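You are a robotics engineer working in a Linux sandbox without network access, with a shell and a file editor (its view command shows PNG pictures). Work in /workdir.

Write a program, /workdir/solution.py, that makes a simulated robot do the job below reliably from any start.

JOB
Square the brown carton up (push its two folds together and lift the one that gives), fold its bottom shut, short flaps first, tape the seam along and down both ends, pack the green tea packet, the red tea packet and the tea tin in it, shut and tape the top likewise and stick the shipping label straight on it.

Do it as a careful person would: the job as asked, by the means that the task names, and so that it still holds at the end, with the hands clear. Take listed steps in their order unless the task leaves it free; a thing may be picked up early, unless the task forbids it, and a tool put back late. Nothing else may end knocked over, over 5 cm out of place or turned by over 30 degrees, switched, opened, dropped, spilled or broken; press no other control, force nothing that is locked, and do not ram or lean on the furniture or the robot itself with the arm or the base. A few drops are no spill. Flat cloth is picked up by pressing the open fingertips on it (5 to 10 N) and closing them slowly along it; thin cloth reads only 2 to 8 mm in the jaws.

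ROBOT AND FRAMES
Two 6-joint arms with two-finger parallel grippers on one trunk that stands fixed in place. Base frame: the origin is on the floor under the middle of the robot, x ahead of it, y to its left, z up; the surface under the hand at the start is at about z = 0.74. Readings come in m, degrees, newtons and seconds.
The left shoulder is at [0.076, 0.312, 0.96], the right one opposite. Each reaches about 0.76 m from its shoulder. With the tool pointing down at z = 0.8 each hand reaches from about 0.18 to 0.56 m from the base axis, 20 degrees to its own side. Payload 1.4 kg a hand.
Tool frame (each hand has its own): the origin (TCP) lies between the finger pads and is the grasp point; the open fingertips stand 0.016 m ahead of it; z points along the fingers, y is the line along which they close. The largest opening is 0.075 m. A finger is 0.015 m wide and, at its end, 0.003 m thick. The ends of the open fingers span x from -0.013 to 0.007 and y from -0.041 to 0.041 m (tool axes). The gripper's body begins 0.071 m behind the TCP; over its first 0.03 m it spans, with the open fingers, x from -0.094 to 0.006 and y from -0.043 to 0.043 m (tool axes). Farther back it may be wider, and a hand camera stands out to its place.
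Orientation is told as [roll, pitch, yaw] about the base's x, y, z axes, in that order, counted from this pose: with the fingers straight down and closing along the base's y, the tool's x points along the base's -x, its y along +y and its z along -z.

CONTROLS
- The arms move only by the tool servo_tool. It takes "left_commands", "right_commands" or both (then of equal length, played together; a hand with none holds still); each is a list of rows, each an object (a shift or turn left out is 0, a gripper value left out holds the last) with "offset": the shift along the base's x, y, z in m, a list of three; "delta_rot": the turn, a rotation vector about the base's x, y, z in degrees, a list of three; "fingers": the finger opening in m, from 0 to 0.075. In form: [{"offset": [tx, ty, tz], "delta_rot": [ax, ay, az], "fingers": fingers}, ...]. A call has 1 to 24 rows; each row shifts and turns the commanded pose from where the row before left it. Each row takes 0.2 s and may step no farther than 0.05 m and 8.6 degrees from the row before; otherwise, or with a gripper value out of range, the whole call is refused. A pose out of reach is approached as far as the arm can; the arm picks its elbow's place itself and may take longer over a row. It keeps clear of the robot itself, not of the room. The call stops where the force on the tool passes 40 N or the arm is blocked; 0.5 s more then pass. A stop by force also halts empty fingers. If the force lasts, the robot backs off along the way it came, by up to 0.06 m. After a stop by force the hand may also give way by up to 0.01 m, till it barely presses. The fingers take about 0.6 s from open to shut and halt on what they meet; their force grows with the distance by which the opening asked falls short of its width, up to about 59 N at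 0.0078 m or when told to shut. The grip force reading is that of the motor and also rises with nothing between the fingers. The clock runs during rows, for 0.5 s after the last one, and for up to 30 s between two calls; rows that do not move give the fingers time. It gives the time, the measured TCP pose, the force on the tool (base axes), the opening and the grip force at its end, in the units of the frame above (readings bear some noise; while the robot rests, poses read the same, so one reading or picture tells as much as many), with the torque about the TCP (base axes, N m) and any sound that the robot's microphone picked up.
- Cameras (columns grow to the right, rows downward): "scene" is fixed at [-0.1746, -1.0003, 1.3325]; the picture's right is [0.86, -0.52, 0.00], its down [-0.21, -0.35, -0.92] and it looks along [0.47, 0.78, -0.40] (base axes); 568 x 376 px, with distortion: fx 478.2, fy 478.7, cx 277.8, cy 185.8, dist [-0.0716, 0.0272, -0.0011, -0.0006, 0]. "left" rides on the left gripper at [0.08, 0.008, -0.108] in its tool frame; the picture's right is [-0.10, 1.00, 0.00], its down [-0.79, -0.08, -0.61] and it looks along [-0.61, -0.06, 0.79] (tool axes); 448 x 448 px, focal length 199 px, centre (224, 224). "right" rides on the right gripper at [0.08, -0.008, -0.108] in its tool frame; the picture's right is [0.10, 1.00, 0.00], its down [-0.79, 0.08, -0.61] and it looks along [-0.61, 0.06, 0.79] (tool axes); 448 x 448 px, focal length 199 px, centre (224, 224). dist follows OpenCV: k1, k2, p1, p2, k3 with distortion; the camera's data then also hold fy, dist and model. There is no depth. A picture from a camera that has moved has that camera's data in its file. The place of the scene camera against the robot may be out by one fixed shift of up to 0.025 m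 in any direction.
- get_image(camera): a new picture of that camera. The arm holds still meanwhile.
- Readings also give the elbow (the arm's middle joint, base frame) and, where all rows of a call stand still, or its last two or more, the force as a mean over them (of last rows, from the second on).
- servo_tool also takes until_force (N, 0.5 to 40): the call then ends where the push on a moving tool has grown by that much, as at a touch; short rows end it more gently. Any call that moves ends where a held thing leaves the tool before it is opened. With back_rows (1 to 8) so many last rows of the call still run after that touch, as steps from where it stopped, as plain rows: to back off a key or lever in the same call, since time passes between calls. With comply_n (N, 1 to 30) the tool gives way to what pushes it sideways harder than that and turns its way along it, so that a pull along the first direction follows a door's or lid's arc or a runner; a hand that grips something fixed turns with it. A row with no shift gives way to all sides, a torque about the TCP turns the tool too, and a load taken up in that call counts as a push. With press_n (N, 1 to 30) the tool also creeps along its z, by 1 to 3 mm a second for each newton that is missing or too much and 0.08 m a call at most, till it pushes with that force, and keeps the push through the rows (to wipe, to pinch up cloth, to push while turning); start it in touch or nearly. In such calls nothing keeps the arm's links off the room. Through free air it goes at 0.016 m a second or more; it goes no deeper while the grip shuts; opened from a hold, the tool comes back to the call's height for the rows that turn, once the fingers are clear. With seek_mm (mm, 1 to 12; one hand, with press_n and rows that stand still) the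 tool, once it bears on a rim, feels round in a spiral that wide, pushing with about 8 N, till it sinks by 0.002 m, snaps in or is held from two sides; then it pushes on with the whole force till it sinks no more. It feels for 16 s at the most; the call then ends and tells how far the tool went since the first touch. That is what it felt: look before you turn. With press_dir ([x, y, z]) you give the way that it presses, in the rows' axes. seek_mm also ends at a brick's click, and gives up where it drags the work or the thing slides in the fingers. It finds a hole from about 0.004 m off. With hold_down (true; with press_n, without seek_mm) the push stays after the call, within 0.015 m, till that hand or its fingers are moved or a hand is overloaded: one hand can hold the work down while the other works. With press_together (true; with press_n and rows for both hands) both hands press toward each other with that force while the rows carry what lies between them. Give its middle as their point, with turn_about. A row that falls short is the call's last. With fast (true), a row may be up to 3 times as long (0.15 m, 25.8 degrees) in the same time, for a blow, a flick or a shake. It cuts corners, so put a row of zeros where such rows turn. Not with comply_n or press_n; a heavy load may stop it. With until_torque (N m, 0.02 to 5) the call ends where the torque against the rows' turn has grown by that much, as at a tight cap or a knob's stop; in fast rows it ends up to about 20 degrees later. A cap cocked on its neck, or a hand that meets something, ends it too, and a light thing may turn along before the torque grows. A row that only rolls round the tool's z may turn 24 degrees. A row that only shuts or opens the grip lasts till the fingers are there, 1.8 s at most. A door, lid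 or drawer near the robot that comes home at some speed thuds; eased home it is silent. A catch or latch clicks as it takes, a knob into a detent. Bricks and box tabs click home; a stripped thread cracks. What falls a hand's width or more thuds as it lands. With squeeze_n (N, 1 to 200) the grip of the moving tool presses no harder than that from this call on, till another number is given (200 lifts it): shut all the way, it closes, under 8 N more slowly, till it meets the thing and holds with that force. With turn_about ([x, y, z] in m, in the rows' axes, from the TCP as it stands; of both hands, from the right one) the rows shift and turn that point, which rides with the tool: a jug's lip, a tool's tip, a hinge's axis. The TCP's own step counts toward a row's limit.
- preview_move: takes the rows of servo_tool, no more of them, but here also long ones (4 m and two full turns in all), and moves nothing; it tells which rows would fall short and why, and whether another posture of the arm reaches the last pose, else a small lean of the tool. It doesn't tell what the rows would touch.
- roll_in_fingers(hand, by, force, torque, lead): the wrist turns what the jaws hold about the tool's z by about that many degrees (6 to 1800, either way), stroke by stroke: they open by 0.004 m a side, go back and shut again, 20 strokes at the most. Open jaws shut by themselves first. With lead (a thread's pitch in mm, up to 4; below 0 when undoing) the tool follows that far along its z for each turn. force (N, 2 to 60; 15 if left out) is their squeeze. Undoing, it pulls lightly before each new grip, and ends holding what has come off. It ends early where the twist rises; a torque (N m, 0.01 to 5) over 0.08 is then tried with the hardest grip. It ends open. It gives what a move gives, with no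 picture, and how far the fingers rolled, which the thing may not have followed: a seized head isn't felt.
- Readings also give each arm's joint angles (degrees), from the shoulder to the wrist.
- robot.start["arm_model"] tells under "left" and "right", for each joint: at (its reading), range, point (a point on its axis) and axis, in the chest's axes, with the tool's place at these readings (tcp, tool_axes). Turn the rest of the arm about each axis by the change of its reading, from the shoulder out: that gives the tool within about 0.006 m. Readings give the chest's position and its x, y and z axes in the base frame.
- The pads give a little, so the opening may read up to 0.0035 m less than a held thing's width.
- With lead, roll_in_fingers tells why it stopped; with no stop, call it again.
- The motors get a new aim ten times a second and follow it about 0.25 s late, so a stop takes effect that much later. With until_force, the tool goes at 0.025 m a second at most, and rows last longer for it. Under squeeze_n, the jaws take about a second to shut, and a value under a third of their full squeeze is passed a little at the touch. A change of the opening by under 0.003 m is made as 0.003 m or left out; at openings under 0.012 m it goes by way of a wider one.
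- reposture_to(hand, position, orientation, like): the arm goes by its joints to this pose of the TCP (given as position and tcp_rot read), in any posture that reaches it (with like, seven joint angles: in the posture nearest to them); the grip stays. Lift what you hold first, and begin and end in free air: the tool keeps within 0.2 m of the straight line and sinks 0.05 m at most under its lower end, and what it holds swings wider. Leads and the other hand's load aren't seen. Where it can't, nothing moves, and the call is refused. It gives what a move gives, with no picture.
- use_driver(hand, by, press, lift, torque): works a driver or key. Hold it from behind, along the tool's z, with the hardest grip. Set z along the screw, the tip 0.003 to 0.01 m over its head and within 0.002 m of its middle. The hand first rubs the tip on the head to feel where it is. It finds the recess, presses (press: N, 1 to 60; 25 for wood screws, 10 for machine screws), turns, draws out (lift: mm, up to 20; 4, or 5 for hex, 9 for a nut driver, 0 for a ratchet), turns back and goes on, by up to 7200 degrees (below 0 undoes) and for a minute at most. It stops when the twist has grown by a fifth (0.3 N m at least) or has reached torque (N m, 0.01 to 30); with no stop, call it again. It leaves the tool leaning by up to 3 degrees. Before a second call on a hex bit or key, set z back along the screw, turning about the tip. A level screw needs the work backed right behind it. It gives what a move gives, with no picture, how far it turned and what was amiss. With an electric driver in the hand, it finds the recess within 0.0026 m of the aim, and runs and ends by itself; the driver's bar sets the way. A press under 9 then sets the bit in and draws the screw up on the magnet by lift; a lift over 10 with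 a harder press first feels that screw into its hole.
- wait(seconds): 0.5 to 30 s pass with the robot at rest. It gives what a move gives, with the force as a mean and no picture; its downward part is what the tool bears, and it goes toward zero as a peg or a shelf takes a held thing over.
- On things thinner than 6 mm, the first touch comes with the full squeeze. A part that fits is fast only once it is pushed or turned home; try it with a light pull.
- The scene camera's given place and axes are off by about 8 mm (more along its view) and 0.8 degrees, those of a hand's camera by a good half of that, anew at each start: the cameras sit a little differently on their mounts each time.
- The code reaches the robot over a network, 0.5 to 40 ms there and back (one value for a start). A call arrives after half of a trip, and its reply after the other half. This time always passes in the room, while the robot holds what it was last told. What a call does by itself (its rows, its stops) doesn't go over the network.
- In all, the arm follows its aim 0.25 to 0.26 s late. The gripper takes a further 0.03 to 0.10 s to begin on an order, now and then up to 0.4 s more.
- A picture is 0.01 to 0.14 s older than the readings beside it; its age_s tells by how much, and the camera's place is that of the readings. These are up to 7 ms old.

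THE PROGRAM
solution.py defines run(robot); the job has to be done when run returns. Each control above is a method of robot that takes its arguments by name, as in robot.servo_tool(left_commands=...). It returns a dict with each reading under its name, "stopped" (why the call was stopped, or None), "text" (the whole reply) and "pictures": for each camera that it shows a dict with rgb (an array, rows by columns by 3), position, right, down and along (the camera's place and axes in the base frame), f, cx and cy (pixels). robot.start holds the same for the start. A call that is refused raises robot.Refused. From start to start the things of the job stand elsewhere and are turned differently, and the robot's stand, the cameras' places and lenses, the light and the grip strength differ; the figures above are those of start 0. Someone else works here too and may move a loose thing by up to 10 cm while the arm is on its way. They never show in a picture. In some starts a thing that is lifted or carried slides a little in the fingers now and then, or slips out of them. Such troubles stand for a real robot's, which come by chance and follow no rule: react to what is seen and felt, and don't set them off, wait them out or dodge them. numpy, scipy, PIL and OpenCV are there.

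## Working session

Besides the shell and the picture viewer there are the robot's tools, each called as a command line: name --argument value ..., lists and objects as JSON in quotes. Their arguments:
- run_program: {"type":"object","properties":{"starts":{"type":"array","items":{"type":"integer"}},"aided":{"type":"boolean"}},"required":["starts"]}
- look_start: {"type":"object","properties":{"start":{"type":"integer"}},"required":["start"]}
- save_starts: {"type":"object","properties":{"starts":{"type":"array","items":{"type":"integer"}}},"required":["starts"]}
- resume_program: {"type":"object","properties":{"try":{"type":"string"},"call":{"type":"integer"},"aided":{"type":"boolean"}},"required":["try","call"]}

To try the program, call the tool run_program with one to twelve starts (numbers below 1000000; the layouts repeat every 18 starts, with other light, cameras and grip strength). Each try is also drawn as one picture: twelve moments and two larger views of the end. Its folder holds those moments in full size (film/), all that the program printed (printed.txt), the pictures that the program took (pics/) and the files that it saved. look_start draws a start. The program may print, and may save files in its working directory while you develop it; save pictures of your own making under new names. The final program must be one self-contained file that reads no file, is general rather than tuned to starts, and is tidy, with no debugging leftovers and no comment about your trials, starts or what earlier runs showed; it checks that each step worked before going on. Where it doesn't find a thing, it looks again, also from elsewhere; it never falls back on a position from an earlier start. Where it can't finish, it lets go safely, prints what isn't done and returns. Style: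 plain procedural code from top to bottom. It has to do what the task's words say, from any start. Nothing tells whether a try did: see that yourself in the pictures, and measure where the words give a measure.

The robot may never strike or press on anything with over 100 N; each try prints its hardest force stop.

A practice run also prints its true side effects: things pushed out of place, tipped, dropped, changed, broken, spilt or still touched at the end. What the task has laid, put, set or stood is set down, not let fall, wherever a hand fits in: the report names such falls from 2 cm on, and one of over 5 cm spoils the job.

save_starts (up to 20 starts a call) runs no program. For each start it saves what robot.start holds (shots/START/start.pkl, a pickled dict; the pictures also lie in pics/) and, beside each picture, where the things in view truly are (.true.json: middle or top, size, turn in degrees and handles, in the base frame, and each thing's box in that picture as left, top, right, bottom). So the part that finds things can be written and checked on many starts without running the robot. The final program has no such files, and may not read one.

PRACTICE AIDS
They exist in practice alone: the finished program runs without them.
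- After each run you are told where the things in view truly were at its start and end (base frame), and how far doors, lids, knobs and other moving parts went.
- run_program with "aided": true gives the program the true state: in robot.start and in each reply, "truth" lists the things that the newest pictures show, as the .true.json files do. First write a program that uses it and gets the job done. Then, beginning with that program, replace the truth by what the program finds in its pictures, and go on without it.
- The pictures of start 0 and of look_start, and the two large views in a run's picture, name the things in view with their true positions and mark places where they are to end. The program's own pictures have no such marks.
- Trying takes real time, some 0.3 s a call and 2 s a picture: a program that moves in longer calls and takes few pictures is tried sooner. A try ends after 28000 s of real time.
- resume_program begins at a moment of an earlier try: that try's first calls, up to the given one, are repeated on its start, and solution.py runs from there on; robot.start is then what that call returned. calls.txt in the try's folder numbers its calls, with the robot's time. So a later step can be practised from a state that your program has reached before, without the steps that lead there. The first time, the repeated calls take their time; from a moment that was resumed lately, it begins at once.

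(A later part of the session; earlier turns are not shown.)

```bash
cd /workdir; cat src/4_motion.py
```

```text
# ---------------------------------------------------------------- moving

def send(paths, openings, options):
    """Makes one call out of the first rows of joint angles. Gives how many of them it got through."""
    paths = {hand: np.vstack([S.sent[hand], path[:24]]) for hand, path in paths.items()}
    parts, commands = 1, {}
    for hand, path in paths.items():
        _, tcp, axes = arm(hand, path, NOMINAL)
        length = np.maximum(np.linalg.norm(np.diff(tcp, axis=0), axis=1) / 0.045, np.linalg.norm(turn_between(axes[:-1], axes[1:]), axis=1) / 8)
        parts = np.maximum(parts, np.ceil(length).astype(int))
    times = np.concatenate([k + np.linspace(0, 1, count + 1)[1:] for k, count in enumerate(parts)])[:24]
    for hand, path in paths.items():
        rows = np.array([np.interp(np.r_[0, times], np.arange(len(path)), column) for column in path.T]).T
        _, tcp, axes = arm(hand, rows, NOMINAL)
        commands[hand + "_commands"] = [{"offset": shift.tolist(), "delta_rot": twist.tolist()}
                                        for shift, twist in zip(np.diff(tcp, axis=0), turn_between(axes[:-1], axes[1:]))]
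        for row, time in zip(commands[hand + "_commands"], times):
            opening = openings[hand][int(np.ceil(time)) - 1]
            if opening is not None:
                row["fingers"] = S.opening[hand] = float(opening)
        S.sent[hand] = rows[-1]
    S.reply = S.robot.servo_tool(**commands, **options)
    S.heard += str(S.reply.get("heard") or "")
    if S.reply["stopped"]:
        S.sent.update({hand: read_joints(hand) for hand in paths})
        row = re.search(r"row (\d+)", S.reply["stopped"])
        times = np.r_[0, times][:int(row[1]) if row else 1]
    return int(times[-1])


def play(paths, openings, **options):
    """Sends the arms along rows of joint angles. Gives why they were stopped, or None."""
    rows = {hand: [] for hand in paths}
    for hand, path in paths.items():
        for joints in path:
            S.trend[hand] = np.clip(S.trend[hand] + (joints - S.joints[hand]) / 0.8, -1, 1)
            S.joints[hand] = joints
            rows[hand].append(joints + FRICTION_LAG * S.trend[hand])
    done, stopped = 0, None
    while done < len(path) and not stopped:
        done += send({hand: rows[hand][done:] for hand in paths}, {hand: openings[hand][done:] for hand in paths}, options)
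        stopped = S.reply["stopped"]
        check_grips()
        if stopped and "held thing" in stopped:
            stopped = None  # the fingers only came off the carton
    if stopped:
        for hand in paths:
            resume_from_reading(hand)
    return stopped


def check_grips():
    """Notes where the carried things are now. One that has slipped out lies below that place."""
    for hand, name in list(S.carried.items()):
        S.things[name] = state_of(*where(hand))
        if S.reply[hand + "_finger_gap"] < GRIPPED[name] - 0.01:
            S.things[name][2:5] = GUN_HEIGHT if name == "tape gun" else BOARD_TOP, 0, 0
            forget_load(hand)
            raise Trouble(f"the {name} slipped out of the fingers")


def forget_load(hand):
    S.carried.pop(hand, None)
    S.load[hand] = np.zeros((0, 4))


def resume_from_reading(hand):
    S.sent[hand] = S.joints[hand] = read_joints(hand)
    S.bias[hand], S.trend[hand], S.aim[hand] = np.zeros(6), np.zeros(6), Aim(*where(hand))


def loaded(hand, joints, forces):
    """The joint angles to ask for so that the working point bears with these forces."""
    points = tool_at(hand, joints[:, None] + 0.01 * np.eye(7, 6))[0]
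    torques = np.einsum("njk,nk->nj", (points[:, :6] - points[:, 6:]) / np.radians(0.01), forces)
    return joints + np.degrees(torques / STIFFNESS)


def move(*moments, step=0.025, stoppable=False, **options):
    """Leads the hands in straight lines through the aims of the moments.

    A moment is a dict with an aim for each moving hand and, where that changes, the carton's state."""
    legs = {hand: [S.aim[hand]] + [moment[hand] for moment in moments] for hand in SIDES if hand in moments[0]}
    counts = 1
    for leg in legs.values():
        counts = np.maximum(counts, [int(max(np.linalg.norm(b.point - a.point) / step, np.linalg.norm(b.force - a.force) / 3,
                                             np.linalg.norm(turn_between(a.axes, b.axes)) / min(7, 400 * step)) + 0.99)
                                     for a, b in zip(leg, leg[1:])])
    rows, openings = {}, {}
    for hand, leg in legs.items():
        points, axes, forces, openings[hand] = [], [], [], []
        for a, b, count in zip(leg, leg[1:], counts):
            share = np.linspace(0, 1, count + 1)[1:, None]
            points.append(a.point + share * (b.point - a.point))
            axes.append(turn(share * turn_between(a.axes, b.axes)) @ a.axes)
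            forces.append(a.force + share * (b.force - a.force))
            openings[hand] += [b.opening] * count
        joints, spare = joints_for(hand, np.vstack(points), np.vstack(axes))
        if spare.min() < -2:
            raise Trouble(f"the {hand} hand cannot reach")
        rows[hand] = np.clip(loaded(hand, joints, np.vstack(forces)) + S.bias[hand], LOWEST - 5 * np.eye(6)[2], HIGHEST)
    S.aim.update({hand: leg[-1]._replace(opening=None) for hand, leg in legs.items()})
    S.push.update({hand: leg[-1].force for hand, leg in legs.items()})
    stopped = play(rows, openings, **options)
    if "carton" in moments[-1]:
        S.things["carton"] = moments[-1]["carton"].copy()
    if stopped and not stoppable:
        raise Trouble(f"the arm was stopped: {stopped}")
    return stopped


def use(hand, point=FINGERTIP, frame=EYE):
    """Makes another point and other axes of the tool the ones that aims refer to."""
    old_point, old_frame = S.tool[hand]
    axes = S.aim[hand].axes @ old_frame.T
    S.aim[hand] = S.aim[hand]._replace(point=S.aim[hand].point + axes @ (point - old_point), axes=axes @ frame)
    S.tool[hand] = point, frame


def shifted(hand, shift, force=0 * Z, opening=None):
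    return Aim(S.aim[hand].point + shift, S.aim[hand].axes, force, opening)


def withdraw(hands, length):
    """Draws hands back along their fingers, and toward the robot where they would not reach."""
    moment = {}
    for hand in hands:
        point, axes = S.aim[hand][:2]
        ends = point - length * axes @ S.tool[hand][1][2] + np.linspace(0, 0.6, 7)[:, None] * length * unit((FEET[hand] - point) * [1, 1, 0])
        moment[hand] = Aim(ends[np.argmax(np.minimum(joints_for(hand, ends, np.array([axes] * 7))[1], 3))], axes)
    move(moment)


def trim(hands, gain=0.8, bearing=None):
    """Corrects for how far the hands are off their aims, but not in a direction where they bear."""
    for hand in hands:
        point, axes = S.aim[hand][:2]
        if bearing is not None:
            point = point + bearing * ((where(hand)[0] - point) @ bearing)
        S.bias[hand] = np.clip(S.bias[hand] + gain * (joints_for(hand, point, axes)[0] - read_joints(hand)), -6, 6)


def lag(hand):
    return np.linalg.norm(where(hand)[0] - S.aim[hand].point)


def settle(*hands):
    """Brings hands that are in free air onto their aims."""
    for _ in range(3):
        if max(map(lag, hands)) < 0.0015:
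            break
        trim(hands)
        move({hand: S.aim[hand] for hand in hands})


def creep(hand, aim, stride=0.02, near_enough=0):
    """Leads a hand straight to its aim in short strides, and gives up where something is in the way."""
    start, way = S.aim[hand], aim.point - S.aim[hand].point
    count = int(np.linalg.norm(way) / stride) + 1
    for share in np.arange(1, count + 1) / count:
        axes = turn(share * turn_between(start.axes, aim.axes)) @ start.axes
        move({hand: Aim(start.point + share * way, axes, aim.force * (share == 1))}, step=0.01)
        point = where(hand)[0]
        if lag(hand) > 0.006 and (aim.point - point) @ unit(way) < near_enough:
            return
        if (S.aim[hand].point - point) @ unit(way) > 0.012 or lag(hand) > 0.025:
            raise Trouble(f"something is in the {hand} hand's way")
        trim([hand], 0.7, unit(way))


def grip(hand, opening, **options):
    """Opens or shuts the fingers and gives the gap that they reach."""
    play({hand: [S.joints[hand]] * 4}, {hand: [opening] * 4}, **options)
    return S.reply[hand + "_finger_gap"]


def wait(seconds):
    parts = int(np.ceil(seconds / 30))
    for _ in range(parts):
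        S.reply = S.robot.wait(seconds=seconds / parts)


def room(without=()):
    """What the arms keep clear of: the table, what stands behind the work, and the things."""
    lean = turn(20 * Y)
    back = Solid(np.array([S.far, 0, TABLE]) + 0.5 * lean[:, 0], lean, (0.5, 2, 2))
    return [box((0, -2, 0), (2, 2, TABLE)), back] + S.unknown + ROBOT_BODY[1:] + all_solids(list(without) + list(S.carried.values()))


def freedom(hand, joints, solids, opening=None):
    """How far an arm at these joint angles is from the solids and from the other arm."""
    balls = arm_balls(hand, joints, opening)
    plinth = clearance(balls[..., :-LINK_BALLS, :], ROBOT_BODY[:1]).min(-1)
    return np.minimum(np.minimum(clearance(balls, solids).min(-1), plinth), arms_gap(balls, arm_balls(OTHER[hand], read_joints(OTHER[hand]))))


def route(hand, goal, opening):
    """A short smooth way in joint angles that keeps clear of everything, or None."""
    start, solids, random = read_joints(hand), room(), np.random.default_rng(0)
    opening = max(opening or 0, S.opening[hand])
    share = np.linspace(0, 1, 33)[:, None]
    blend = np.hstack([(1 - share) ** 3, 3 * share * (1 - share) ** 2, 3 * share ** 2 * (1 - share), share ** 3])
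    ends = freedom(hand, np.array([start, goal]), solids, opening) - 0.004
    needed = np.minimum(0.03, np.minimum(ends[0] + 0.2 * share[:, 0] ** 1.5, ends[1] + 0.2 * (1 - share[:, 0]) ** 1.5))
    controls = np.linspace(start, goal, 4)[None]
    for attempt in range(30):
        ways = blend @ controls
        lack = np.maximum(needed - freedom(hand, ways, solids, opening), 0).sum(1)
        lack += np.maximum(np.maximum(LOWEST - ways, ways - HIGHEST).max((1, 2)) - 2, 0) / 100
        best = np.argmin(lack * 1e4 + np.linalg.norm(np.diff(ways, axis=1), axis=2).sum(1))
        if lack[best] == 0:
            return ways[best]
        controls = controls[best] + random.normal(size=(24, 4, 6)) * [[0], [1], [1], [0]] * random.uniform(0, 25, (24, 1, 1))
        controls[0] = np.linalg.lstsq(blend, ways[best], rcond=None)[0]
    return None


def travel(moment):
    """Takes the hands through free air to their aims, one after the other."""
    aims = {hand: moment[hand] for hand in SIDES if hand in moment}
    waiting = dict(aims)
    for k, hand in enumerate(list(aims) * 3):
        if hand not in waiting:
            continue
        other, (goal, spare) = OTHER[hand], joints_for(hand, *aims[hand][:2])
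        if spare < -2:
            raise Trouble(f"the {hand} hand cannot reach")
        taken = arms_gap(arm_balls(hand, goal, aims[hand].opening), arm_balls(other, read_joints(other))) < 0.002
        way = None if taken else route(hand, goal, aims[hand].opening)
        if way is not None:
            follow(hand, way, waiting.pop(hand).opening)
        elif (k > 0 or other not in aims) and not S.push[other].any():
            park(other)
            waiting |= {other: aims[other]} if other in aims else {}
    if waiting:
        raise Trouble("no free way for the arm")


def follow(hand, way, opening=None):
    speed = 5 if hand in S.carried else 7
    length = np.r_[0, np.cumsum(np.abs(np.diff(way, axis=0)).max(1) + 1e-6)]
    marks = length[-1] * (1 - np.cos(np.linspace(0, np.pi, int(1.3 * length[-1] / speed) + 3)[1:])) / 2
    rows = np.array([np.interp(marks, length, column) for column in way.T]).T
    S.bias[hand], S.aim[hand] = np.zeros(6), Aim(*tool_at(hand, way[-1]))
    stopped = play({hand: rows}, {hand: [opening] * len(rows)})
    if not stopped and lag(hand) > 0.012 and S.carried.get(hand) != "tape gun":
        S.sent[hand] = S.joints[hand] = read_joints(hand)  # a row that fell short has shifted the commanded pose
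        stopped = play({hand: np.linspace(S.joints[hand], way[-1], 4)[1:]}, {hand: [None] * 3})
    if stopped:
        raise Trouble(f"the arm was stopped: {stopped}")


def park(hand):
    """Draws an arm back to its own side."""
    way = route(hand, np.array([SIDES[hand] * 15, -25, 105, 60, 90, 0]), None)
    if way is None:
        raise Trouble("no free way for the arm")
    follow(hand, way)


def adapt(moments, leeway, tools=None, without=()):
    """Turns the hands about their fingertips as little as reach and room ask for, through all moments.

    `leeway` gives for each hand the turns (in its axes) that cost 1 each. Gives the cost and the tools."""
    tools = {hand: S.tool[hand] if hand in S.carried else (FINGERTIP, EYE) for hand in leeway} | (tools or {})
    solids = room(["carton", *without]) + ROBOT_BODY[:1]
    cartons = [solids_of("carton", moment.get("carton")) for moment in moments]
    columns = np.cumsum([0] + [len(turns) for turns in leeway.values()])

    def tool_for(hand, shares):
        twist = np.broadcast_to(EYE, (len(shares), 3, 3))
        for share, vector in zip(shares.T, leeway[hand]):
            twist = turn(-share[:, None] * vector) @ twist
        return FINGERTIP + twist @ (tools[hand][0] - FINGERTIP), twist @ tools[hand][1]

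    def cost(trials):
        total, balls = (trials ** 2).sum(1), {}
        for hand, first, last in zip(leeway, columns, columns[1:]):
            point, frame = tool_for(hand, trials[:, first:last])
            opening = S.opening[hand]
            for k, moment in enumerate(moments):
                if hand in moment:
                    opening = opening if moment[hand].opening is None else moment[hand].opening
                    axes = moment[hand].axes @ np.swapaxes(frame, 1, 2)
                    joints, spare = solve(hand, moment[hand].point - apply(axes, point), axes)
                    balls[hand, k] = arm_balls(hand, joints, opening)
                    gap = clearance(balls[hand, k][:, TIP_BALLS:HAND_BALLS], cartons[k] + solids).min(1)
                    gap = np.minimum(gap, clearance(balls[hand, k][:, -LINK_BALLS:], cartons[k] + solids[:-1]).min(1) - 0.01)
                    gap = np.minimum(gap, clearance(balls[hand, k][:, 2:TIP_BALLS], solids[1:]).min(1) + 0.006)
                    if (OTHER[hand], k) in balls:
                        gap = np.minimum(gap, arms_gap(balls[hand, k], balls[OTHER[hand], k]) + 0.002)
                    total += (np.maximum(8 - spare, 0) / 2) ** 2 + (np.maximum(0.008 - gap, 0) / 0.003) ** 2
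        return total

    random, best = np.random.default_rng(0), np.zeros((1, columns[-1]))
    for scale in (1, 1, 0.7, 0.5, 0.35, 0.25, 0.15, 0.1):
        if not columns[-1] or cost(best[:1])[0] < 0.3:
            break
        spread = scale * random.normal(size=(120, columns[-1])) * (random.random((120, columns[-1])) < 0.7)
        trials = np.vstack([best, best[random.integers(len(best), size=120)] + spread])
        best = trials[np.argsort(cost(trials))[:5]]
    return cost(best[:1])[0], {hand: tuple(part[0] for part in tool_for(hand, best[:1, first:last]))
                               for hand, first, last in zip(leeway, columns, columns[1:])}


def turn_hands(moments, leeway, tools=None, without=()):
    for hand, tool in adapt(moments, leeway, tools, without)[1].items():
        use(hand, *tool)


def face(hand, target, distance, near=None, slant=Z):
    """Takes a hand's camera to where it sees the target from about a slant, with joint angles near the given ones."""
    random, near = np.random.default_rng(0), read_joints(hand) if near is None else near
    tilt, toward, roll, stretch = random.uniform([0, -180, -180, 0.75], [65, 180, 180, 1.25], (12000, 4)).T
    sight = pointing(tilt, toward, roll)
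    axes, aslant = sight @ turn(7 * Y), np.degrees(np.arccos(-sight[:, :, 2] @ unit(slant)))
    joints, spare = solve(hand, target - apply(axes, S.mount[hand][0] + (distance * stretch)[:, None] * unit(Z - 0.12 * X)), axes)
    cost = (((joints - near) / [30, 40, 40, 40, 40, 50]) ** 2).sum(1) + ((stretch - 1) / 0.15) ** 2 + 1000 * (spare < 5)
    cost += (aslant / (40 if slant is Z else 12)) ** 4
    best = np.argsort(cost)[:300]
    cost = cost[best] + 1000 * np.maximum(0.04 - freedom(hand, joints[best], room()), 0)
    travel({hand: Aim(*tool_at(hand, joints[best[cost.argmin()]]))})


def glance(hand, target, distance, near=None):
    face(hand, target, distance, near)
    wait(0.5)
    return snap(hand)


def back_off():
    """Takes the hands out of touch: first against the way they pushed, then up."""
    for step in ("sideways", "up", "up"):
        paths = {}
        for hand in SIDES:
            resume_from_reading(hand)
            if step == "sideways":
                ways = [-0.015 * unit(S.push[hand] * [1, 1, 0] + 1e-6 * Z)]
            else:
                ways = [0.05 * unit(Z * rise - reading(hand)[1][:, 2]) for rise in (20, 1, 0.2)]
            if freedom(hand, S.joints[hand], room()) < 0.03 and (step == "up" or S.push[hand][:2].any()):
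                joints, spare = joints_for(hand, S.aim[hand].point + ways, np.array([S.aim[hand].axes] * len(ways)))
                best = np.argmax(np.minimum(freedom(hand, joints, room()), 0) + np.minimum(spare, 0) - 0.01 * np.arange(len(ways)))
                paths[hand] = np.linspace(S.joints[hand], np.clip(joints[best], LOWEST, HIGHEST), 6)[1:]
        if paths:
            play(paths, {hand: [None] * 5 for hand in paths})
    for hand in SIDES:
        resume_from_reading(hand)
        S.push[hand] = 0 * Z
```

```bash
cd /workdir; cat src/8a_tape.py src/9_run.py
```

```text
# ---------------------------------------------------------------- taking and setting down

def gripping(tip, axes):
    """The tool of a hand whose fingertips and axes are these, in the axes of the thing it holds."""
    return FINGERTIP - axes.T @ tip, axes.T


def over(state, rise=0, opening=None, press=0):
    return Aim(state[:3] + rise * Z, axes_of(state), -press * Z, opening)


def hold(hand, name, squeeze, sag=0):
    """Shuts the fingers on a thing, whose axes are the hand's working axes."""
    grip(hand, 0, squeeze_n=squeeze)
    if abs(grip(hand, 0) - GRIPPED[name]) > 0.005:
        grip(hand, GRIPPED[name] + 0.022, squeeze_n=200)
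        raise Trouble(f"the fingers missed the {name}")
    point, frame = S.tool[hand]
    rims = outline(SHAPES[name])[0][::5]
    rims[:, 2] -= sag * (rims[:, 0] - rims[:, 0].min())
    S.carried[hand], S.load[hand] = name, np.c_[point + rims @ frame.T, np.full(len(rims), 0.004)]
    S.opening[hand] = GRIPPED[name]
    S.taken_from.setdefault(name, S.things[name].copy())


def let_go(hand, opening, state):
    del S.taken_from[S.carried[hand]]
    S.things[S.carried[hand]] = state * [1, 1, 1, 0, 0, 1]
    forget_load(hand)
    grip(hand, opening, squeeze_n=200)


def take(hand, name, tool, leeway, squeeze, yaw=0, goals=()):
    """Grips a thing from above, so that it can be set down at the goals.

    With a yaw it takes a thing that looks the same when turned by that much."""
    def plan():
        state, opening = S.things[name] + yaw * np.eye(6)[YAW], min(GRIPPED[name] + 0.035, 0.07)
        return ([{hand: over(state, rise, opening)} for rise in (0.1, 0.04, 0)]
                + [{hand: over(goal, rise)} for goal in goals for rise in (0.07, 0)])

    _, near, down, *_ = approach(plan, {hand: leeway}, name, {hand: tool})
    move(near)
    settle(hand)
    creep(hand, down[hand])
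    hold(hand, name, squeeze)


def set_down(hand, state):
    """Sets what a hand carries down in this state, and lifts the open hand off it."""
    name = S.carried[hand]
    board = "gun board" if name == "tape gun" else "tea board"
    _, near, down = approach(lambda: [{hand: over(state, rise)} for rise in (0.09, 0.03, 0)], {hand: []}, board, within=0.01)
    move(near, step=0.012)
    settle(hand)
    creep(hand, down[hand]._replace(force=-2.5 * Z), 0.016, 0.018)
    let_go(hand, min(GRIPPED[name] + 0.035, 0.068), state)
    move({hand: shifted(hand, 0.09 * Z)})


# ---------------------------------------------------------------- taping

HANDLE = np.array([-0.185, 0.036, -0.0205])
TO_SHIFT = gripping(HANDLE, pointing(25, 0, 0))
TO_TAPE = gripping(HANDLE, pointing(22, 0, 180))
TAPING_YAW = 122


def gun_change(angle, pull):
    """The change of the tape gun's state when it is turned about its middle and pulled toward the arm."""
    state = S.things["tape gun"]
    middle = axes_of(state) @ [-0.12, 0.048, 0]
    return np.r_[middle - turn(angle * Z) @ middle + pull * unit((FEET["right"] - state[:3] - middle) * [1, 1, 0]), 0, 0, angle]


def shift_gun(change):
    take("right", "tape gun", TO_SHIFT, [8 * Y], 200, goals=[S.things["tape gun"] + change])
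    start = S.things["tape gun"].copy()
    move(*[dict(right=over(start + share * change, 0.012)) for share in (0, 0.25, 0.5, 0.75, 1)], step=0.008)
    move(dict(right=over(start + change, press=2)), step=0.005)
    S.gun_shift += start + change - S.taken_from["tape gun"]
    let_go("right", 0.056, start + change)
    move(dict(right=shifted("right", 0.07 * Z)))


def fetch_gun():
    """Takes the tape gun. Where the wrist can't turn far enough for that, it shifts the gun first."""
    def cost(angle, pull):
        moments = [dict(right=over(S.things["tape gun"] + gun_change(angle, pull), rise, 0.056)) for rise in (0, 0.1)]
        return adapt(moments, {"right": []}, {"right": TO_TAPE}, ["tape gun"])[0] + angle / 20 + 30 * pull

    for _ in range(3):
        look("tape gun", within=0.008)
        best = min(((angle, pull) for angle in range(0, 75, 5) for pull in (0, 0.03, 0.06, 0.09)), key=lambda choice: cost(*choice))
        if cost(0, 0) < cost(*best) + 6:
            take("right", "tape gun", TO_TAPE, [2 * Y], 200)
            move(dict(right=shifted("right", 0.1 * Z)), step=0.012)
            return
        shift_gun(gun_change(*best))
    raise Trouble("the tape gun can't be taken")


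def lay_gun_as_it_was():
    if np.abs(S.gun_shift).max() > 0.01:
        shift_gun(-S.gun_shift)
        look("tape gun")


def rolling(place, height, tilt, push=0, press=0):
    """The gun's roller is in the seam's plane, so far along and above the carton's middle."""
    centre, along, across = carton_axes()
    axes = np.array([swing(-along, -Z, tilt), swing(Z, -along, tilt), -across]).T
    return Aim(centre + place * along + height * Z, axes, push * along - press * Z)


def straddling(rise, press=0):
    """Each finger of the open left hand holds a long flap down."""
    centre, along, _ = carton_axes()
    return Aim(centre + 0.065 * along + (0.054 + rise) * Z, pointing(45, heading(-along), 0), -press * Z, OPEN)


def pinning(rise, press=0):
    """The shut left fingertips hold the carton down beside the tape's way."""
    centre, along, across = carton_axes()
    return Aim(centre + 0.06 * along + 0.056 * across + (0.054 + rise) * Z, pointing(52, heading(along) + 131, -70), -press * Z, 0)


# The roller's way: place, height, the gun's tilt, the push along the carton and the push down.
UP_THE_END = [(-0.12, 0, 85, 2), (-0.12, 0, 85, 5), (-0.12, 0.02, 85, 5.5), (-0.12, 0.04, 85, 4.5)]
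FIRST_HALF = [(-0.12, 0.054, 82, 2), (-0.118, 0.064, 85), (-0.105, 0.064, 82, 0, 3)] + [(place, 0.064, 75, 0, 7) for place in (-0.08, -0.05, -0.02)]
SECOND_HALF = [(0.01, 0.064, 65, 0, 7), (0.04, 0.064, 55, 0, 7), (0.07, 0.064, 45, 0, 7), (0.095, 0.064, 40, 0, 7),
               (0.106, 0.064, 37, 0, 3), (0.117, 0.06, 35)]
OVER_THE_EDGE = (0.122, 0.045, 35)
DOWN_THE_END = [(0.118, 0.042, 35, -2.5), (0.118, 0.033, 34, -4.5), (0.118, 0.02, 32, -4.5), (0.118, 0.01, 31, -4.5)]
CUTTING = [(0.118, 0.003, tilt, -4) for tilt in (31, 39, 47, 54, 59)]
AWAY = [(0.14, 0.003, 59), (0.175, 0.025, 58), (0.18, 0.06, 58), (0.18, 0.11, 58)]


def roll_tape(way, bearing):
    """Leads the roller through these stages. Gives what was heard meanwhile."""
    S.heard = ""
    for stage in way:
        move(dict(right=rolling(*stage)), step=0.007)
        trim(["right"], 0.7, bearing)
    return S.heard


def feel_end_wall(leeway):
    """Notes the carton where the roller feels its end. Tells whether that is about where it was expected."""
    along = carton_axes()[1]
    off = (where("right")[0] - S.aim["right"].point) @ along
    S.things["carton"][:3] += along * (off - np.clip(off, -leeway, leeway))
    return abs(off) < leeway + 0.003


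def roll_over_edge():
    """Leads the roller on till it sinks beyond the carton's far edge."""
    for _ in range(8):
        move(dict(right=rolling(*OVER_THE_EDGE)), step=0.007)
        if where("right")[0][2] < S.aim["right"].point[2] + 0.006:
            return
        S.things["carton"][:3] += 0.006 * carton_axes()[1]
    raise Trouble("the roller does not find the carton's far end")


def tape_seam():
    """Holds the long flaps down and runs the tape up one end, along the seam and down the other end."""
    def first_plan():
        shut = with_flaps(upper_flaps(), 90)
        return ([dict(right=rolling(-0.2, 0.12, 60), left=straddling(0.1))]
                + [dict(right=rolling(*stage), left=straddling(0), carton=shut) for stage in (UP_THE_END[0], FIRST_HALF[-1])])

    approach(first_plan, {"right": [], "left": [5 * X, 12 * Y, 8 * Z]})
    along = carton_axes()[1]
    move(dict(left=straddling(0.05)))
    settle("left")
    for rise, press in ((0.02, 4), (0, 8), (0, 11 if S.things["carton"][ROLL] == 180 else 15)):
        move(dict(left=straddling(rise, press)), step=0.01)
        trim(["left"], 0.7, Z)
    S.things["carton"][upper_flaps()] = 90

    move(dict(right=rolling(-0.2, 0.05, 80)), dict(right=rolling(-0.15, 0, 85)), step=0.015)
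    settle("right")
    near_end = roll_tape(UP_THE_END, along)
    feel_end_wall(0.008)
    seam = roll_tape(FIRST_HALF[:1], along) + roll_tape(FIRST_HALF[1:], Z)
    if "rip" not in near_end + seam:
        raise Trouble("the tape did not take")

    move(dict(left=straddling(0.02)), dict(left=shifted("left", 0.02 * along + 0.06 * Z, opening=0)), step=0.012)
    way = (SECOND_HALF + DOWN_THE_END + CUTTING)[::2] + AWAY
    turn_hands([dict(left=pinning(0.05))] + [dict(left=pinning(0), right=rolling(*stage)) for stage in way], {"left": ANY_WAY, "right": []})
    travel(dict(left=pinning(0.05)))
    move(dict(left=pinning(0.02)))
    settle("left")
    move(dict(left=pinning(0, 12)), step=0.01)
    seam += roll_tape(SECOND_HALF, Z)
    roll_over_edge()
    far_end = roll_tape(DOWN_THE_END[:1], along)
    for _ in range(4):
        far_end += roll_tape(DOWN_THE_END[1:2], along)
        if feel_end_wall(0.004):
            break
    far_end += roll_tape(DOWN_THE_END[2:], along)
    for stage in CUTTING:
        if "snap" not in far_end:
            far_end += roll_tape([stage], along)
    move(*[dict(right=rolling(*stage)) for stage in AWAY], step=0.008)
    if "snap" not in far_end + S.heard:
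        raise Trouble("the tape was not cut")
    move(dict(left=pinning(0.03)), step=0.012)
    withdraw(["left"], 0.06)
    park("left")
    if "rip" not in near_end or "snap" in near_end + seam:
        raise Trouble("the tape does not run in one piece from the near end")


def taped_share(points, aside):
    """The share of the points that differ in colour from the card beside them, in the picture that shows it best."""
    shares = []
    for view in S.views:
        depth = cv2.cvtColor(cv2.blur(view.rgb.astype(np.float32), (3, 3)), cv2.COLOR_RGB2HSV)[..., 1]
        for shift in (aside, -aside):
            sight = in_sight(view, points, all_solids()) & in_sight(view, points + shift, all_solids())
            contrast = np.abs(pixel(depth, project(view, points)) - pixel(depth, project(view, points + shift)))
            if sight.sum() > 4:
                shares.append(np.mean(contrast[sight] > 0.08))
    return max(shares, default=1)


def check_seam():
    """Looks whether the tape lies on both long flaps and down the far end."""
    centre, along, across = carton_axes()
    face("right", centre + 0.04 * Z, 0.3)
    face("left", centre + 0.07 * along + 0.04 * Z, 0.3, slant=along + Z)
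    look("carton")
    centre, along, across = carton_axes()
    steps = np.linspace(-1, 1, 9)[:, None]
    stretches = [centre + 0.09 * steps * along + side * 0.007 * across + 0.055 * Z for side in (-1, 1)]
    stretches.append(centre + 0.11 * along + (0.03 + 0.01 * steps) * Z)
    if min(taped_share(points, 0.05 * across) for points in stretches) < 0.5:
        raise Trouble("a stretch of the seam or its end is bare")


def seal():
    if S.attempt:
        look("carton", flaps=upper_flaps()[:2])
    if not S.taped:
        if "right" not in S.carried:
            bring(S.taping_spot, TAPING_YAW)
            fetch_gun()
        tape_seam()
        S.taped = True
    if "tape gun" in S.taken_from:
        if "right" not in S.carried:
            fetch_gun()
        set_down("right", S.taken_from["tape gun"])
    S.taped = False
    check_seam()


# ---------------------------------------------------------------- the job

STEPS = [("find the things", survey),
         ("push the carton's folds together", open_a_little),
         ("square the carton up", square_up),
         ("turn its bottom up", lambda: turn_over(180, S.spot, 90)),
         ("fold the short bottom flaps", fold_short_flaps),
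         ("fold the long bottom flaps", fold_long_flaps),
         ("tape the bottom", seal),
         ("turn the carton upright", lambda: turn_over(360, S.packing_spot, PACKING_YAW)),
         *[(f"pack the {name}", lambda name=name: pack(name)) for name in ITEMS],
         ("fold the short top flaps", fold_short_flaps),
         ("fold the long top flaps", fold_long_flaps),
         ("tape the top", seal),
         ("lay the tape gun as it was", lay_gun_as_it_was),
         ("stick the label on", stick_label),
         ("draw the hands back", lambda: [park(hand) for hand in SIDES])]


def do(name, step):
    """Tries a step up to three times. Tells whether it worked."""
    for S.attempt in range(3):
        try:
            step()
            return True
        except (Trouble, S.robot.Refused) as trouble:
            print(f"Could not {name}: {trouble}.")
            back_off()
    return False


def run(robot):
    begin(robot)
    for k, (name, step) in enumerate(STEPS):
        if not do(name, step):
            for hand, thing in list(S.carried.items()):
                do(f"put the {thing} back", lambda: hand in S.carried and set_down(hand, S.taken_from[thing]))
            do(*STEPS[-1])
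            print("Not done:", "; ".join(name for name, _ in STEPS[k:]))
            return
```

```bash
cd /workdir; cat src/8b_pack.py; cat dev/spy.py
```

```text
# ---------------------------------------------------------------- packing

PACKING_YAW = 100


def in_carton(name):
    centre, along, across = carton_axes()
    offset = S.things[name][:3] - centre
    return abs(offset @ along) < LENGTH / 2 and abs(offset @ across) < WIDTH / 2


def margin(name, state, others):
    """How far a thing in this state would be from the others."""
    points = outline(solids_of(name, state))[0]
    return clearance(np.c_[points, np.zeros(len(points))], [s for other in others if other != name for s in solids_of(other)]).min()


def packing_tool(name):
    """The slanted grip with which the hand and its camera fit between the carton's ends."""
    return gripping(np.array([0, 0, 0.026] if name == "tea tin" else [0.017, 0, 0.02]), pointing(35, 0, 0))


def best_turn(hand, name, state, tool):
    """The cost of taking a thing in this state, and by which of its turns that look alike."""
    return min((adapt([{hand: over(state + yaw * np.eye(6)[YAW], rise, 0.07)} for rise in (0, 0.1)], {hand: []}, {hand: tool}, [name])[0], yaw)
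               for yaw in range(0, 360, 20 if name == "tea tin" else 180))


def set_within_reach(name):
    """The left hand sets a thing down beside the carton, where the right one can take it."""
    tools = [gripping(np.array([0, 0, 0.011 + tilt / 5500]), pointing(tilt, 0, 0)) for tilt in (28, 40, 48, 16, 4)]
    tool = S.tool["left"] if S.carried else min(tools, key=lambda tool: max(best_turn("left", name, S.things[name], tool)[0], 4))
    spots = [np.r_[x, S.left_end - y, TABLE, 0, 0, yaw] for x in np.arange(S.near + 0.035, S.far - 0.08, 0.02)
             for y in (0.01, 0.03, 0.045, 0.06, 0.08) for yaw in ((0,) if name == "tea tin" else (-25, -10))]
    spots = [spot for spot in spots if margin(name, spot, S.things) > 0.007]
    if not spots:
        raise Trouble(f"there is no room for the {name}")
    spot = min(spots, key=lambda spot: best_turn("left", name, spot, tool)[0] + best_turn("right", name, spot, packing_tool(name))[0]
               - 50 * min(margin(name, spot, S.things), 0.03))
    spot[YAW] += best_turn("left", name, spot, tool)[1]
    if not S.carried:
        take("left", name, tool, [12 * Y], 15, best_turn("left", name, S.things[name], tool)[1], [spot])
        move(dict(left=shifted("left", 0.07 * Z)), step=0.012)
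    set_down("left", spot)
    park("left")


def slot(name, end, far):
    """The state of a thing in one end of the carton: at its far side, leaning off that, or upright before that place."""
    centre, along, across = carton_axes()
    side, lean = (0.042, 19) if far else (-0.02, 0)
    place = centre + end * (0.069 if name == "tea tin" else 0.0535) * along + side * across - (SHORT_HINGE - CARD / 2) * Z
    return np.r_[place, -end * lean, 0, heading(end * along)]


def lowering(name, end, far):
    state = slot(name, end, far)
    above, inside, down = (over(state, rise) for rise in (0.205, 0.11, 0.002 + 0.00045 * abs(state[ROLL])))
    return [dict(right=aim) for aim in (above._replace(axes=turn(-10 * Y) @ above.axes), inside, down)]


def put_in(name):
    """Takes a thing and sets it down in a free slot, first in those at the far side."""
    if "right" not in S.carried:
        if S.carried or best_turn("right", name, S.things[name], packing_tool(name))[0] > 12:
            set_within_reach(name)
        take("right", name, packing_tool(name), [], 20, best_turn("right", name, S.things[name], packing_tool(name))[1])
        move(dict(right=shifted("right", 0.08 * Z)), step=0.012)
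    free = [(end, far) for end in (-1, 1) for far in (True, False) if (end, far) not in S.slots]
    end, far = sorted(free, key=lambda place: adapt(lowering(name, *place), {"right": []})[0] - 60 * place[1])[S.attempt // 2]
    above, inside, down = approach(lambda: lowering(name, end, far), {"right": []})
    move(above)
    settle("right")
    creep("right", inside["right"])
    creep("right", down["right"], 0.015, 0.012)
    let_go("right", GRIPPED[name] + 0.008, slot(name, end, far))
    S.slots.append((end, far))
    S.bias["right"] *= 0.5
    move(inside, above, step=0.015)


def pack(name):
    if not S.carried:
        bring(S.packing_spot, PACKING_YAW)
        look(name, within=0.008)
    if S.carried or not in_carton(name):
        put_in(name)
        look(name, within=0.005)
    if not in_carton(name):
        raise Trouble(f"the {name} is not in the carton")
    del S.things[name]


# ---------------------------------------------------------------- labelling

DABS = ((0.043, 0.024), (0.043, -0.024), (0, -0.024), (0, 0.024), (-0.043, 0.024), (-0.043, -0.024))


def peeling(back, rise, opening=None):
    """The label is so far back from and above its place on the feeder."""
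    state = S.things["feeder"]
    return {S.holder: Aim(state[:3] + axes_of(state) @ [-back, 0, 0.073 + rise], axes_of(state), 0 * Z, opening)}


def label_place():
    centre, along, across = carton_axes()
    return np.r_[centre + 0.03 * across + (LONG_HINGE + CARD) * Z, 0, 0, heading(-SIDES[S.holder] * along)]


def laying(ahead, rise):
    """The label's held end is so far ahead of and above its place on the carton. Held from the side, it hangs askew."""
    aim = over(label_place(), rise)
    return {S.holder: aim._replace(point=aim.point + aim.axes @ [ahead, -0.25 * rise * (S.holder == "right"), 0])}


def dabbing(hand, x, y, rise, press=0):
    """A hand's shut fingertips are over this point of the label."""
    state, (tilt, twist) = label_place(), (30, 73) if hand == "right" else (45, 175)
    axes = pointing(tilt, S.things["carton"][YAW] - twist, 0)
    return {hand: Aim(state[:3] + axes_of(state) @ [x, y, rise], axes, -press * Z, 0)}


def fetch_label():
    """Takes the label by its free end: from the front, or from the side where the feeder faces away."""
    def plan():
        return [peeling(0.06, 0.03, 0.03), peeling(0.04, 0, 0.03), peeling(0, 0, 0.03), peeling(0.08, 0.04, 0), peeling(0.11, 0.12)]

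    look("feeder", within=0.008)
    facing = abs(wrap(S.things["feeder"][YAW])) < 90
    S.holder, tip, toward = ("left", np.array([-0.043, 0, 0]), 0) if facing else ("right", np.array([-0.05, 0.019, 0]), -100)
    moments, leeway = plan() + [laying(0.018, 0.11), laying(0, 0.015)], {S.holder: [4 * X] if facing else [3 * Z]}
    _, tools = min((adapt(moments, leeway, {S.holder: gripping(tip, pointing(66, toward, roll))}) for roll in (90, -90)), key=lambda pair: pair[0])
    _, before, at, *away = approach(plan, {S.holder: []}, "feeder", tools)
    move(before)
    settle(S.holder)
    creep(S.holder, at[S.holder])
    S.things["label"] = state_of(*at[S.holder][:2])
    hold(S.holder, "label", 200, 0.7)
    move(away[0], step=0.004)
    move(away[1], step=0.01)


def label_on_feeder():
    label = solids_of("feeder")[1]
    view = glance("left", label.centre, 0.25)
    points = label.centre + 0.5 * rim(label.half, False)[:, :3] @ label.axes.T
    return pixel(colour_map(view, "white"), project(view, points)).mean() > 0.4


def lay_label():
    """Lays the label's free end down, and presses it with the other hand while the holding one lets go."""
    other = OTHER[S.holder]
    approach(lambda: [laying(0.018, 0.11) | dabbing(other, 0.1, 0, 0.1), laying(0, 0.015) | dabbing(other, 0.02, 0, 0)],
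             {S.holder: [], other: ANY_WAY})
    move(laying(0.018, 0.085), step=0.01)
    settle(S.holder)
    move(*[laying(*stage) for stage in ((0.018, 0.065), (0.015, 0.05), (0.008, 0.035), (0.003, 0.022), (0, 0.014))], step=0.005)
    move(dabbing(other, 0.025, 0, 0.025))
    settle(other)
    move(dabbing(other, 0.02, 0, 0, 8), step=0.006)
    let_go(S.holder, 0.012, label_place())
    move(laying(-0.048, 0.024), step=0.004)
    move(laying(-0.1, 0.08), step=0.01)
    park(S.holder)
    move(dabbing(other, 0.02, 0, 0.015), step=0.008)


def dab_label():
    """The right hand dabs the label on, from its free end to the one that was held."""
    turn_hands([dabbing("right", x, y, 0) for x, y in DABS], {"right": ANY_WAY})
    if S.holder == "right":
        move(dict(left=shifted("left", 0.04 * Z)), step=0.012)
        park("left")
        travel(dabbing("right", 0.02, 0, 0.05))
        settle("right")
    for x, y in DABS:
        move(dabbing("right", x, y, 0.012))
        move(*[dabbing("right", x, y, *stage) for stage in ((0, 6), (0, 6), (0.012, 0))], step=0.006)
    withdraw(["right"], 0.1)


def stick_label():
    if not S.carried and (not S.attempt or label_on_feeder()):
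        S.things.pop("label", None)
        fetch_label()
    if S.carried:
        lay_label()
        dab_label()
    if "label" not in S.things:
        raise Trouble("the label was not found")
    look("label")
    miss = S.things["label"] - label_place()
    if np.linalg.norm(miss[:3]) > 0.025 or abs(wrap(miss[YAW], 180)) > 6:
        raise Trouble("the label is not straight on the carton")


"""dev wrapper: logs calls and truth"""
import sys,pickle,time,json,glob,os,traceback,numpy as np; sys.path.insert(0,'/workdir/dev')
import main as M
from main import *
np.set_printoptions(precision=4,suppress=True,linewidth=220)
def body_points(th):
    t=np.radians(th); d=0.15*np.array([-np.cos(t),np.sin(t),0]); A=np.array([.105,0,0]); B=-A; U=np.array([0,0,1.])
    mids=dict(front=0*A,right=B+d/2,back=d,left=A+d/2); out={}
    nrm=dict(front=-Y,back=Y,right=np.array([-np.sin(t),-np.cos(t),0]),left=np.array([np.sin(t),np.cos(t),0]))
    for k,m in mids.items():
        out[(k+' wall' if k!='front' else 'brown carton','centre')]=m+0.0017*nrm[k]
        hz=0.0505 if k in('front','back') else 0.047
        out[(k+' top flap','pivot')]=m+0.0017*nrm[k]+hz*U; out[(k+' bottom flap','pivot')]=m+0.0017*nrm[k]-hz*U
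    out[('right wall','pivot')]=B; out[('back wall','pivot')]=B+d; out[('left wall','pivot')]=A+d
    return out
def true_carton(T):
    try:
        th=T['left wall']['now'] if 'left wall' in T else T['right wall']['now'] if 'right wall' in T else 180-T['back wall']['now']
        B=body_points(th); ks=[k for k in B if k[0] in T]
        P=np.array([B[k] for k in ks]); Q=np.array([T[k[0]][k[1]] for k in ks])
        R=Rotation.align_vectors(Q-Q.mean(0),P-P.mean(0))[0].as_matrix(); o=Q.mean(0)-R@P.mean(0)
        c=o+R@(B[('back wall','centre')]-[0,0.0017,0])/2
        fl=[T.get(f'{w} {e} flap',{}).get('now',np.nan) for e in ('bottom','top') for w in ('front','back','left','right')]
        return np.r_[c,Rotation.from_matrix(R).as_euler('xyz',degrees=True),th,fl]
    except Exception as e: return None
def fmt(s):
    if s is None: return '?'
    o='(%.0f %.0f %.0f) r%.0f p%.0f y%.1f'%(*(np.array(s[:3])*1000),s[3]%360 if s[3]%360<350 else s[3]%360-360,s[4],s[5])
    if len(s)>6: o+=' w%.1f ['%s[6]+' '.join('%.0f'%x for x in s[7:11])+'|'+' '.join('%.0f'%x for x in s[11:])+']'
    return o
NAMES={'tape gun':'red tape gun','label':'shipping label','feeder':'shipping label'}
class Spy:
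    def __init__(s,robot):
        s.r=robot; s.start=robot.start; s.Refused=robot.Refused; s.truth={}; s.packets=[]; s.all={}; s.n=0; s.t=robot.start.get('t',0)
        s.f=open('notes.txt','w',buffering=1); s.g=open('log.txt','w',buffering=1); s.take(robot.start)
    def take(s,r):
        if r.get('truth'):
            s.truth={t['name'].replace('brown carton ',''):t for t in r['truth']}; s.all.update(s.truth); s.packets=[t for t in r['truth'] if t['name']=='tea packet']
        if 't' in r: s.t=r['t']
        return r
    def note(s,*a): print(f'[{s.n} {s.t:.0f}s]',*a,file=s.f); print(f'[{s.n} {s.t:.0f}s] ##',*a,file=s.g)
    def true(s,name):
        if name=='carton': return fmt(true_carton(s.truth))
        t=s.truth.get(NAMES.get(name,name))
        if 'packet' in name and s.packets: t=min(s.packets,key=lambda t:np.linalg.norm(np.array(t['centre'])-S.things[name][:3]))
        if not t: return '?'
        return '(%.0f %.0f %.0f) y%s t%s'%(*(np.array(t['centre'])*1000),t.get('yaw'),t.get('tilt'))+(' h%s'%(np.array(t['handles'][0])*1000).round() if t.get('handles') else '')
    def __getattr__(s,k):
        def call(**kw):
            r=s.take(getattr(s.r,k)(**kw)); s.n+=1
            if r.get('stopped') and 'until_force' not in kw: s.note('  STOP',r['stopped'][:110])
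            if 'out of reach' in r.get('text',''): s.note('  SHORT',[l for l in r['text'].split('\n') if 'out of reach' in l][0].replace('out of reach, approached as far as the arm can','')[:130])
            if r.get('heard'): s.note('  HEARD',str(r['heard'])[:80])
            try:
                if k!='get_image':
                    old=S.reply; S.reply=r; fr=[f.name for f in traceback.extract_stack() if f.filename.endswith('main.py')]
                    o=[]
                    for h in SIDES:
                        if h+'_commands' in kw:
                            p,R=where(h); o.append('%s e=%s/%.0f F=%s g%.0f'%(h[0],((p-S.aim[h].point)*1000).round().astype(int),np.linalg.norm(turn_between(R,S.aim[h].axes)),np.round(r[h+'_contact_force']).astype(int),r[h+'_finger_gap']*1000))
                    S.reply=old
                    print(f'[{s.n} {s.t:.0f}s]','/'.join(x for x in fr if x not in ('do','play','send','run'))[-34:],*o,s.true('carton'),*[s.true(n) for n in S.carried.values()],file=s.g)
                else: print(f'[{s.n}] pic',kw['camera'],file=s.g)
            except Exception as e: print('log?',repr(e),file=s.g)
            return r
        return call
    def save(s,k):
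        D={a:b for a,b in vars(S).items() if a not in('robot','reply','views')}
        pickle.dump(dict(S=D,k=k,n=s.n,all=s.all,p=np.r_[S.reply['left_position'],S.reply['right_position']]),open(f'state_{s.t:.1f}_{s.n}_{k}.pkl','wb'))
def wrap_fn(name,after):
    f=getattr(M,name)
    def g(*a,**k):
        t=time.process_time(); r=f(*a,**k); after(r,time.process_time()-t,*a,**k); return r
    setattr(M,name,g)
def slim(v): return SimpleNamespace(**{k:x for k,x in vars(v).items() if k not in('shade','maps','free','lens')},lens={k:x for k,x in v.lens.items() if k!='rgb'})
def instrument(spy):
    f=M.measure
    def keep(views,*a,**k):
        pickle.dump(dict(S={a:b for a,b in vars(S).items() if a not in('robot','reply','views')},views=[slim(v) for v in views],a=a,k=k,truth=spy.truth),open(f'look_{spy.n}.pkl','wb'))
        return f(views,*a,**k)
    M.measure=keep
    wrap_fn('measure',lambda r,dt,views,name,*a,**k: spy.note('  look',name,'%.1f'%(r*1000),''.join(v.camera[0] for v in views),'%.2f'%S.found if hasattr(S,'found') else '',fmt(S.things[name]),'TRUE',spy.true(name),'cpu%.0f'%dt))
    wrap_fn('adapt',lambda r,dt,*a,**k: spy.note('  adapt %.1f'%r[0],'cpu%.0f'%dt) if r[0]>6 and 'turn_hands' in [f.name for f in traceback.extract_stack()] else None)
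    wrap_fn('taped_share',lambda r,dt,*a: spy.note('  taped %.2f'%r))
    wrap_fn('measure_grip',lambda r,dt,views,hand: spy.note('  grip',S.carried[hand],(S.tool[hand][0]*1000).round(),fmt(S.things[S.carried[hand]]),'TRUE',spy.true(S.carried[hand])))
    wrap_fn('fit',lambda r,dt,views,doubts,*a,**k: setattr(S,'found',min(r[0][n] for n in doubts if doubts[n][0]>0.005)) if any(d[0]>0.005 for d in doubts.values()) else None)
def instrument2(spy):
    f=M.trim
    def trim2(hands,*a,**k):
        fr=[x.name for x in traceback.extract_stack()]
        if 'creep' in fr and 'pack' in fr and 'take' not in fr and lag('right')>0.008:
            spy.note('  LAG',(joints_for('right',*S.aim['right'][:2])[0]-read_joints('right')).round(1),'q',read_joints('right').round(),'T',S.reply['right_wrist_torque'],'F',S.reply['right_contact_force'])
            spy.get_image(camera='scene'); spy.get_image(camera='right')
        return f(hands,*a,**k)
    M.trim=trim2
    wrap_fn('wait',lambda r,dt,s: spy.note('  swung',spy.true('carton')) if 'carry' in [x.name for x in traceback.extract_stack()][-4:] else None)
    wrap_fn('let_go',lambda r,dt,hand,op,state: spy.note('  let go at',fmt(state[:6])))
def go(robot,first=None,last=99):
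    spy=Spy(robot); k0=0
    if spy.t>0:
        p=np.r_[robot.start['left_position'],robot.start['right_position']]; best=(9,None,None)
        for f in sorted(glob.glob('/workdir/runs/*/state_*.pkl')):
            if abs(float(os.path.basename(f).split('_')[1])-spy.t)<3:
                D=pickle.load(open(f,'rb')); e=np.abs(D['p']-p).max()
                if e<=best[0]: best=(e,f,D)
        assert best[0]<0.004,best[:2]
        D=best[2]; vars(S).update(D['S']); S.robot,S.reply=spy,robot.start; vars(S).setdefault('taken_from',{}); vars(S).setdefault('taped',False); vars(S).setdefault('slots',[]); k0=D['k']; spy.n=D['n']; spy.all={**D['all'],**spy.all}; spy.note('resumed',best[1])
    else: begin(spy)
    instrument(spy); instrument2(spy)
    M.print=lambda *a:(spy.note('PRINT',*a),print(*a))
    for k,(name,step) in enumerate(STEPS):
        if k<(k0 if first is None else first) or k>last: continue
        spy.note('=== step',k,name)
        try: ok=do(name,step)
        except Exception: spy.note(traceback.format_exc()); raise
        if not ok: spy.note('FAILED'); break
        S.reply=spy.wait(seconds=0.5); spy.save(k+1)
    spy.get_image(camera='scene'); spy.note('end',spy.true('carton'))
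```

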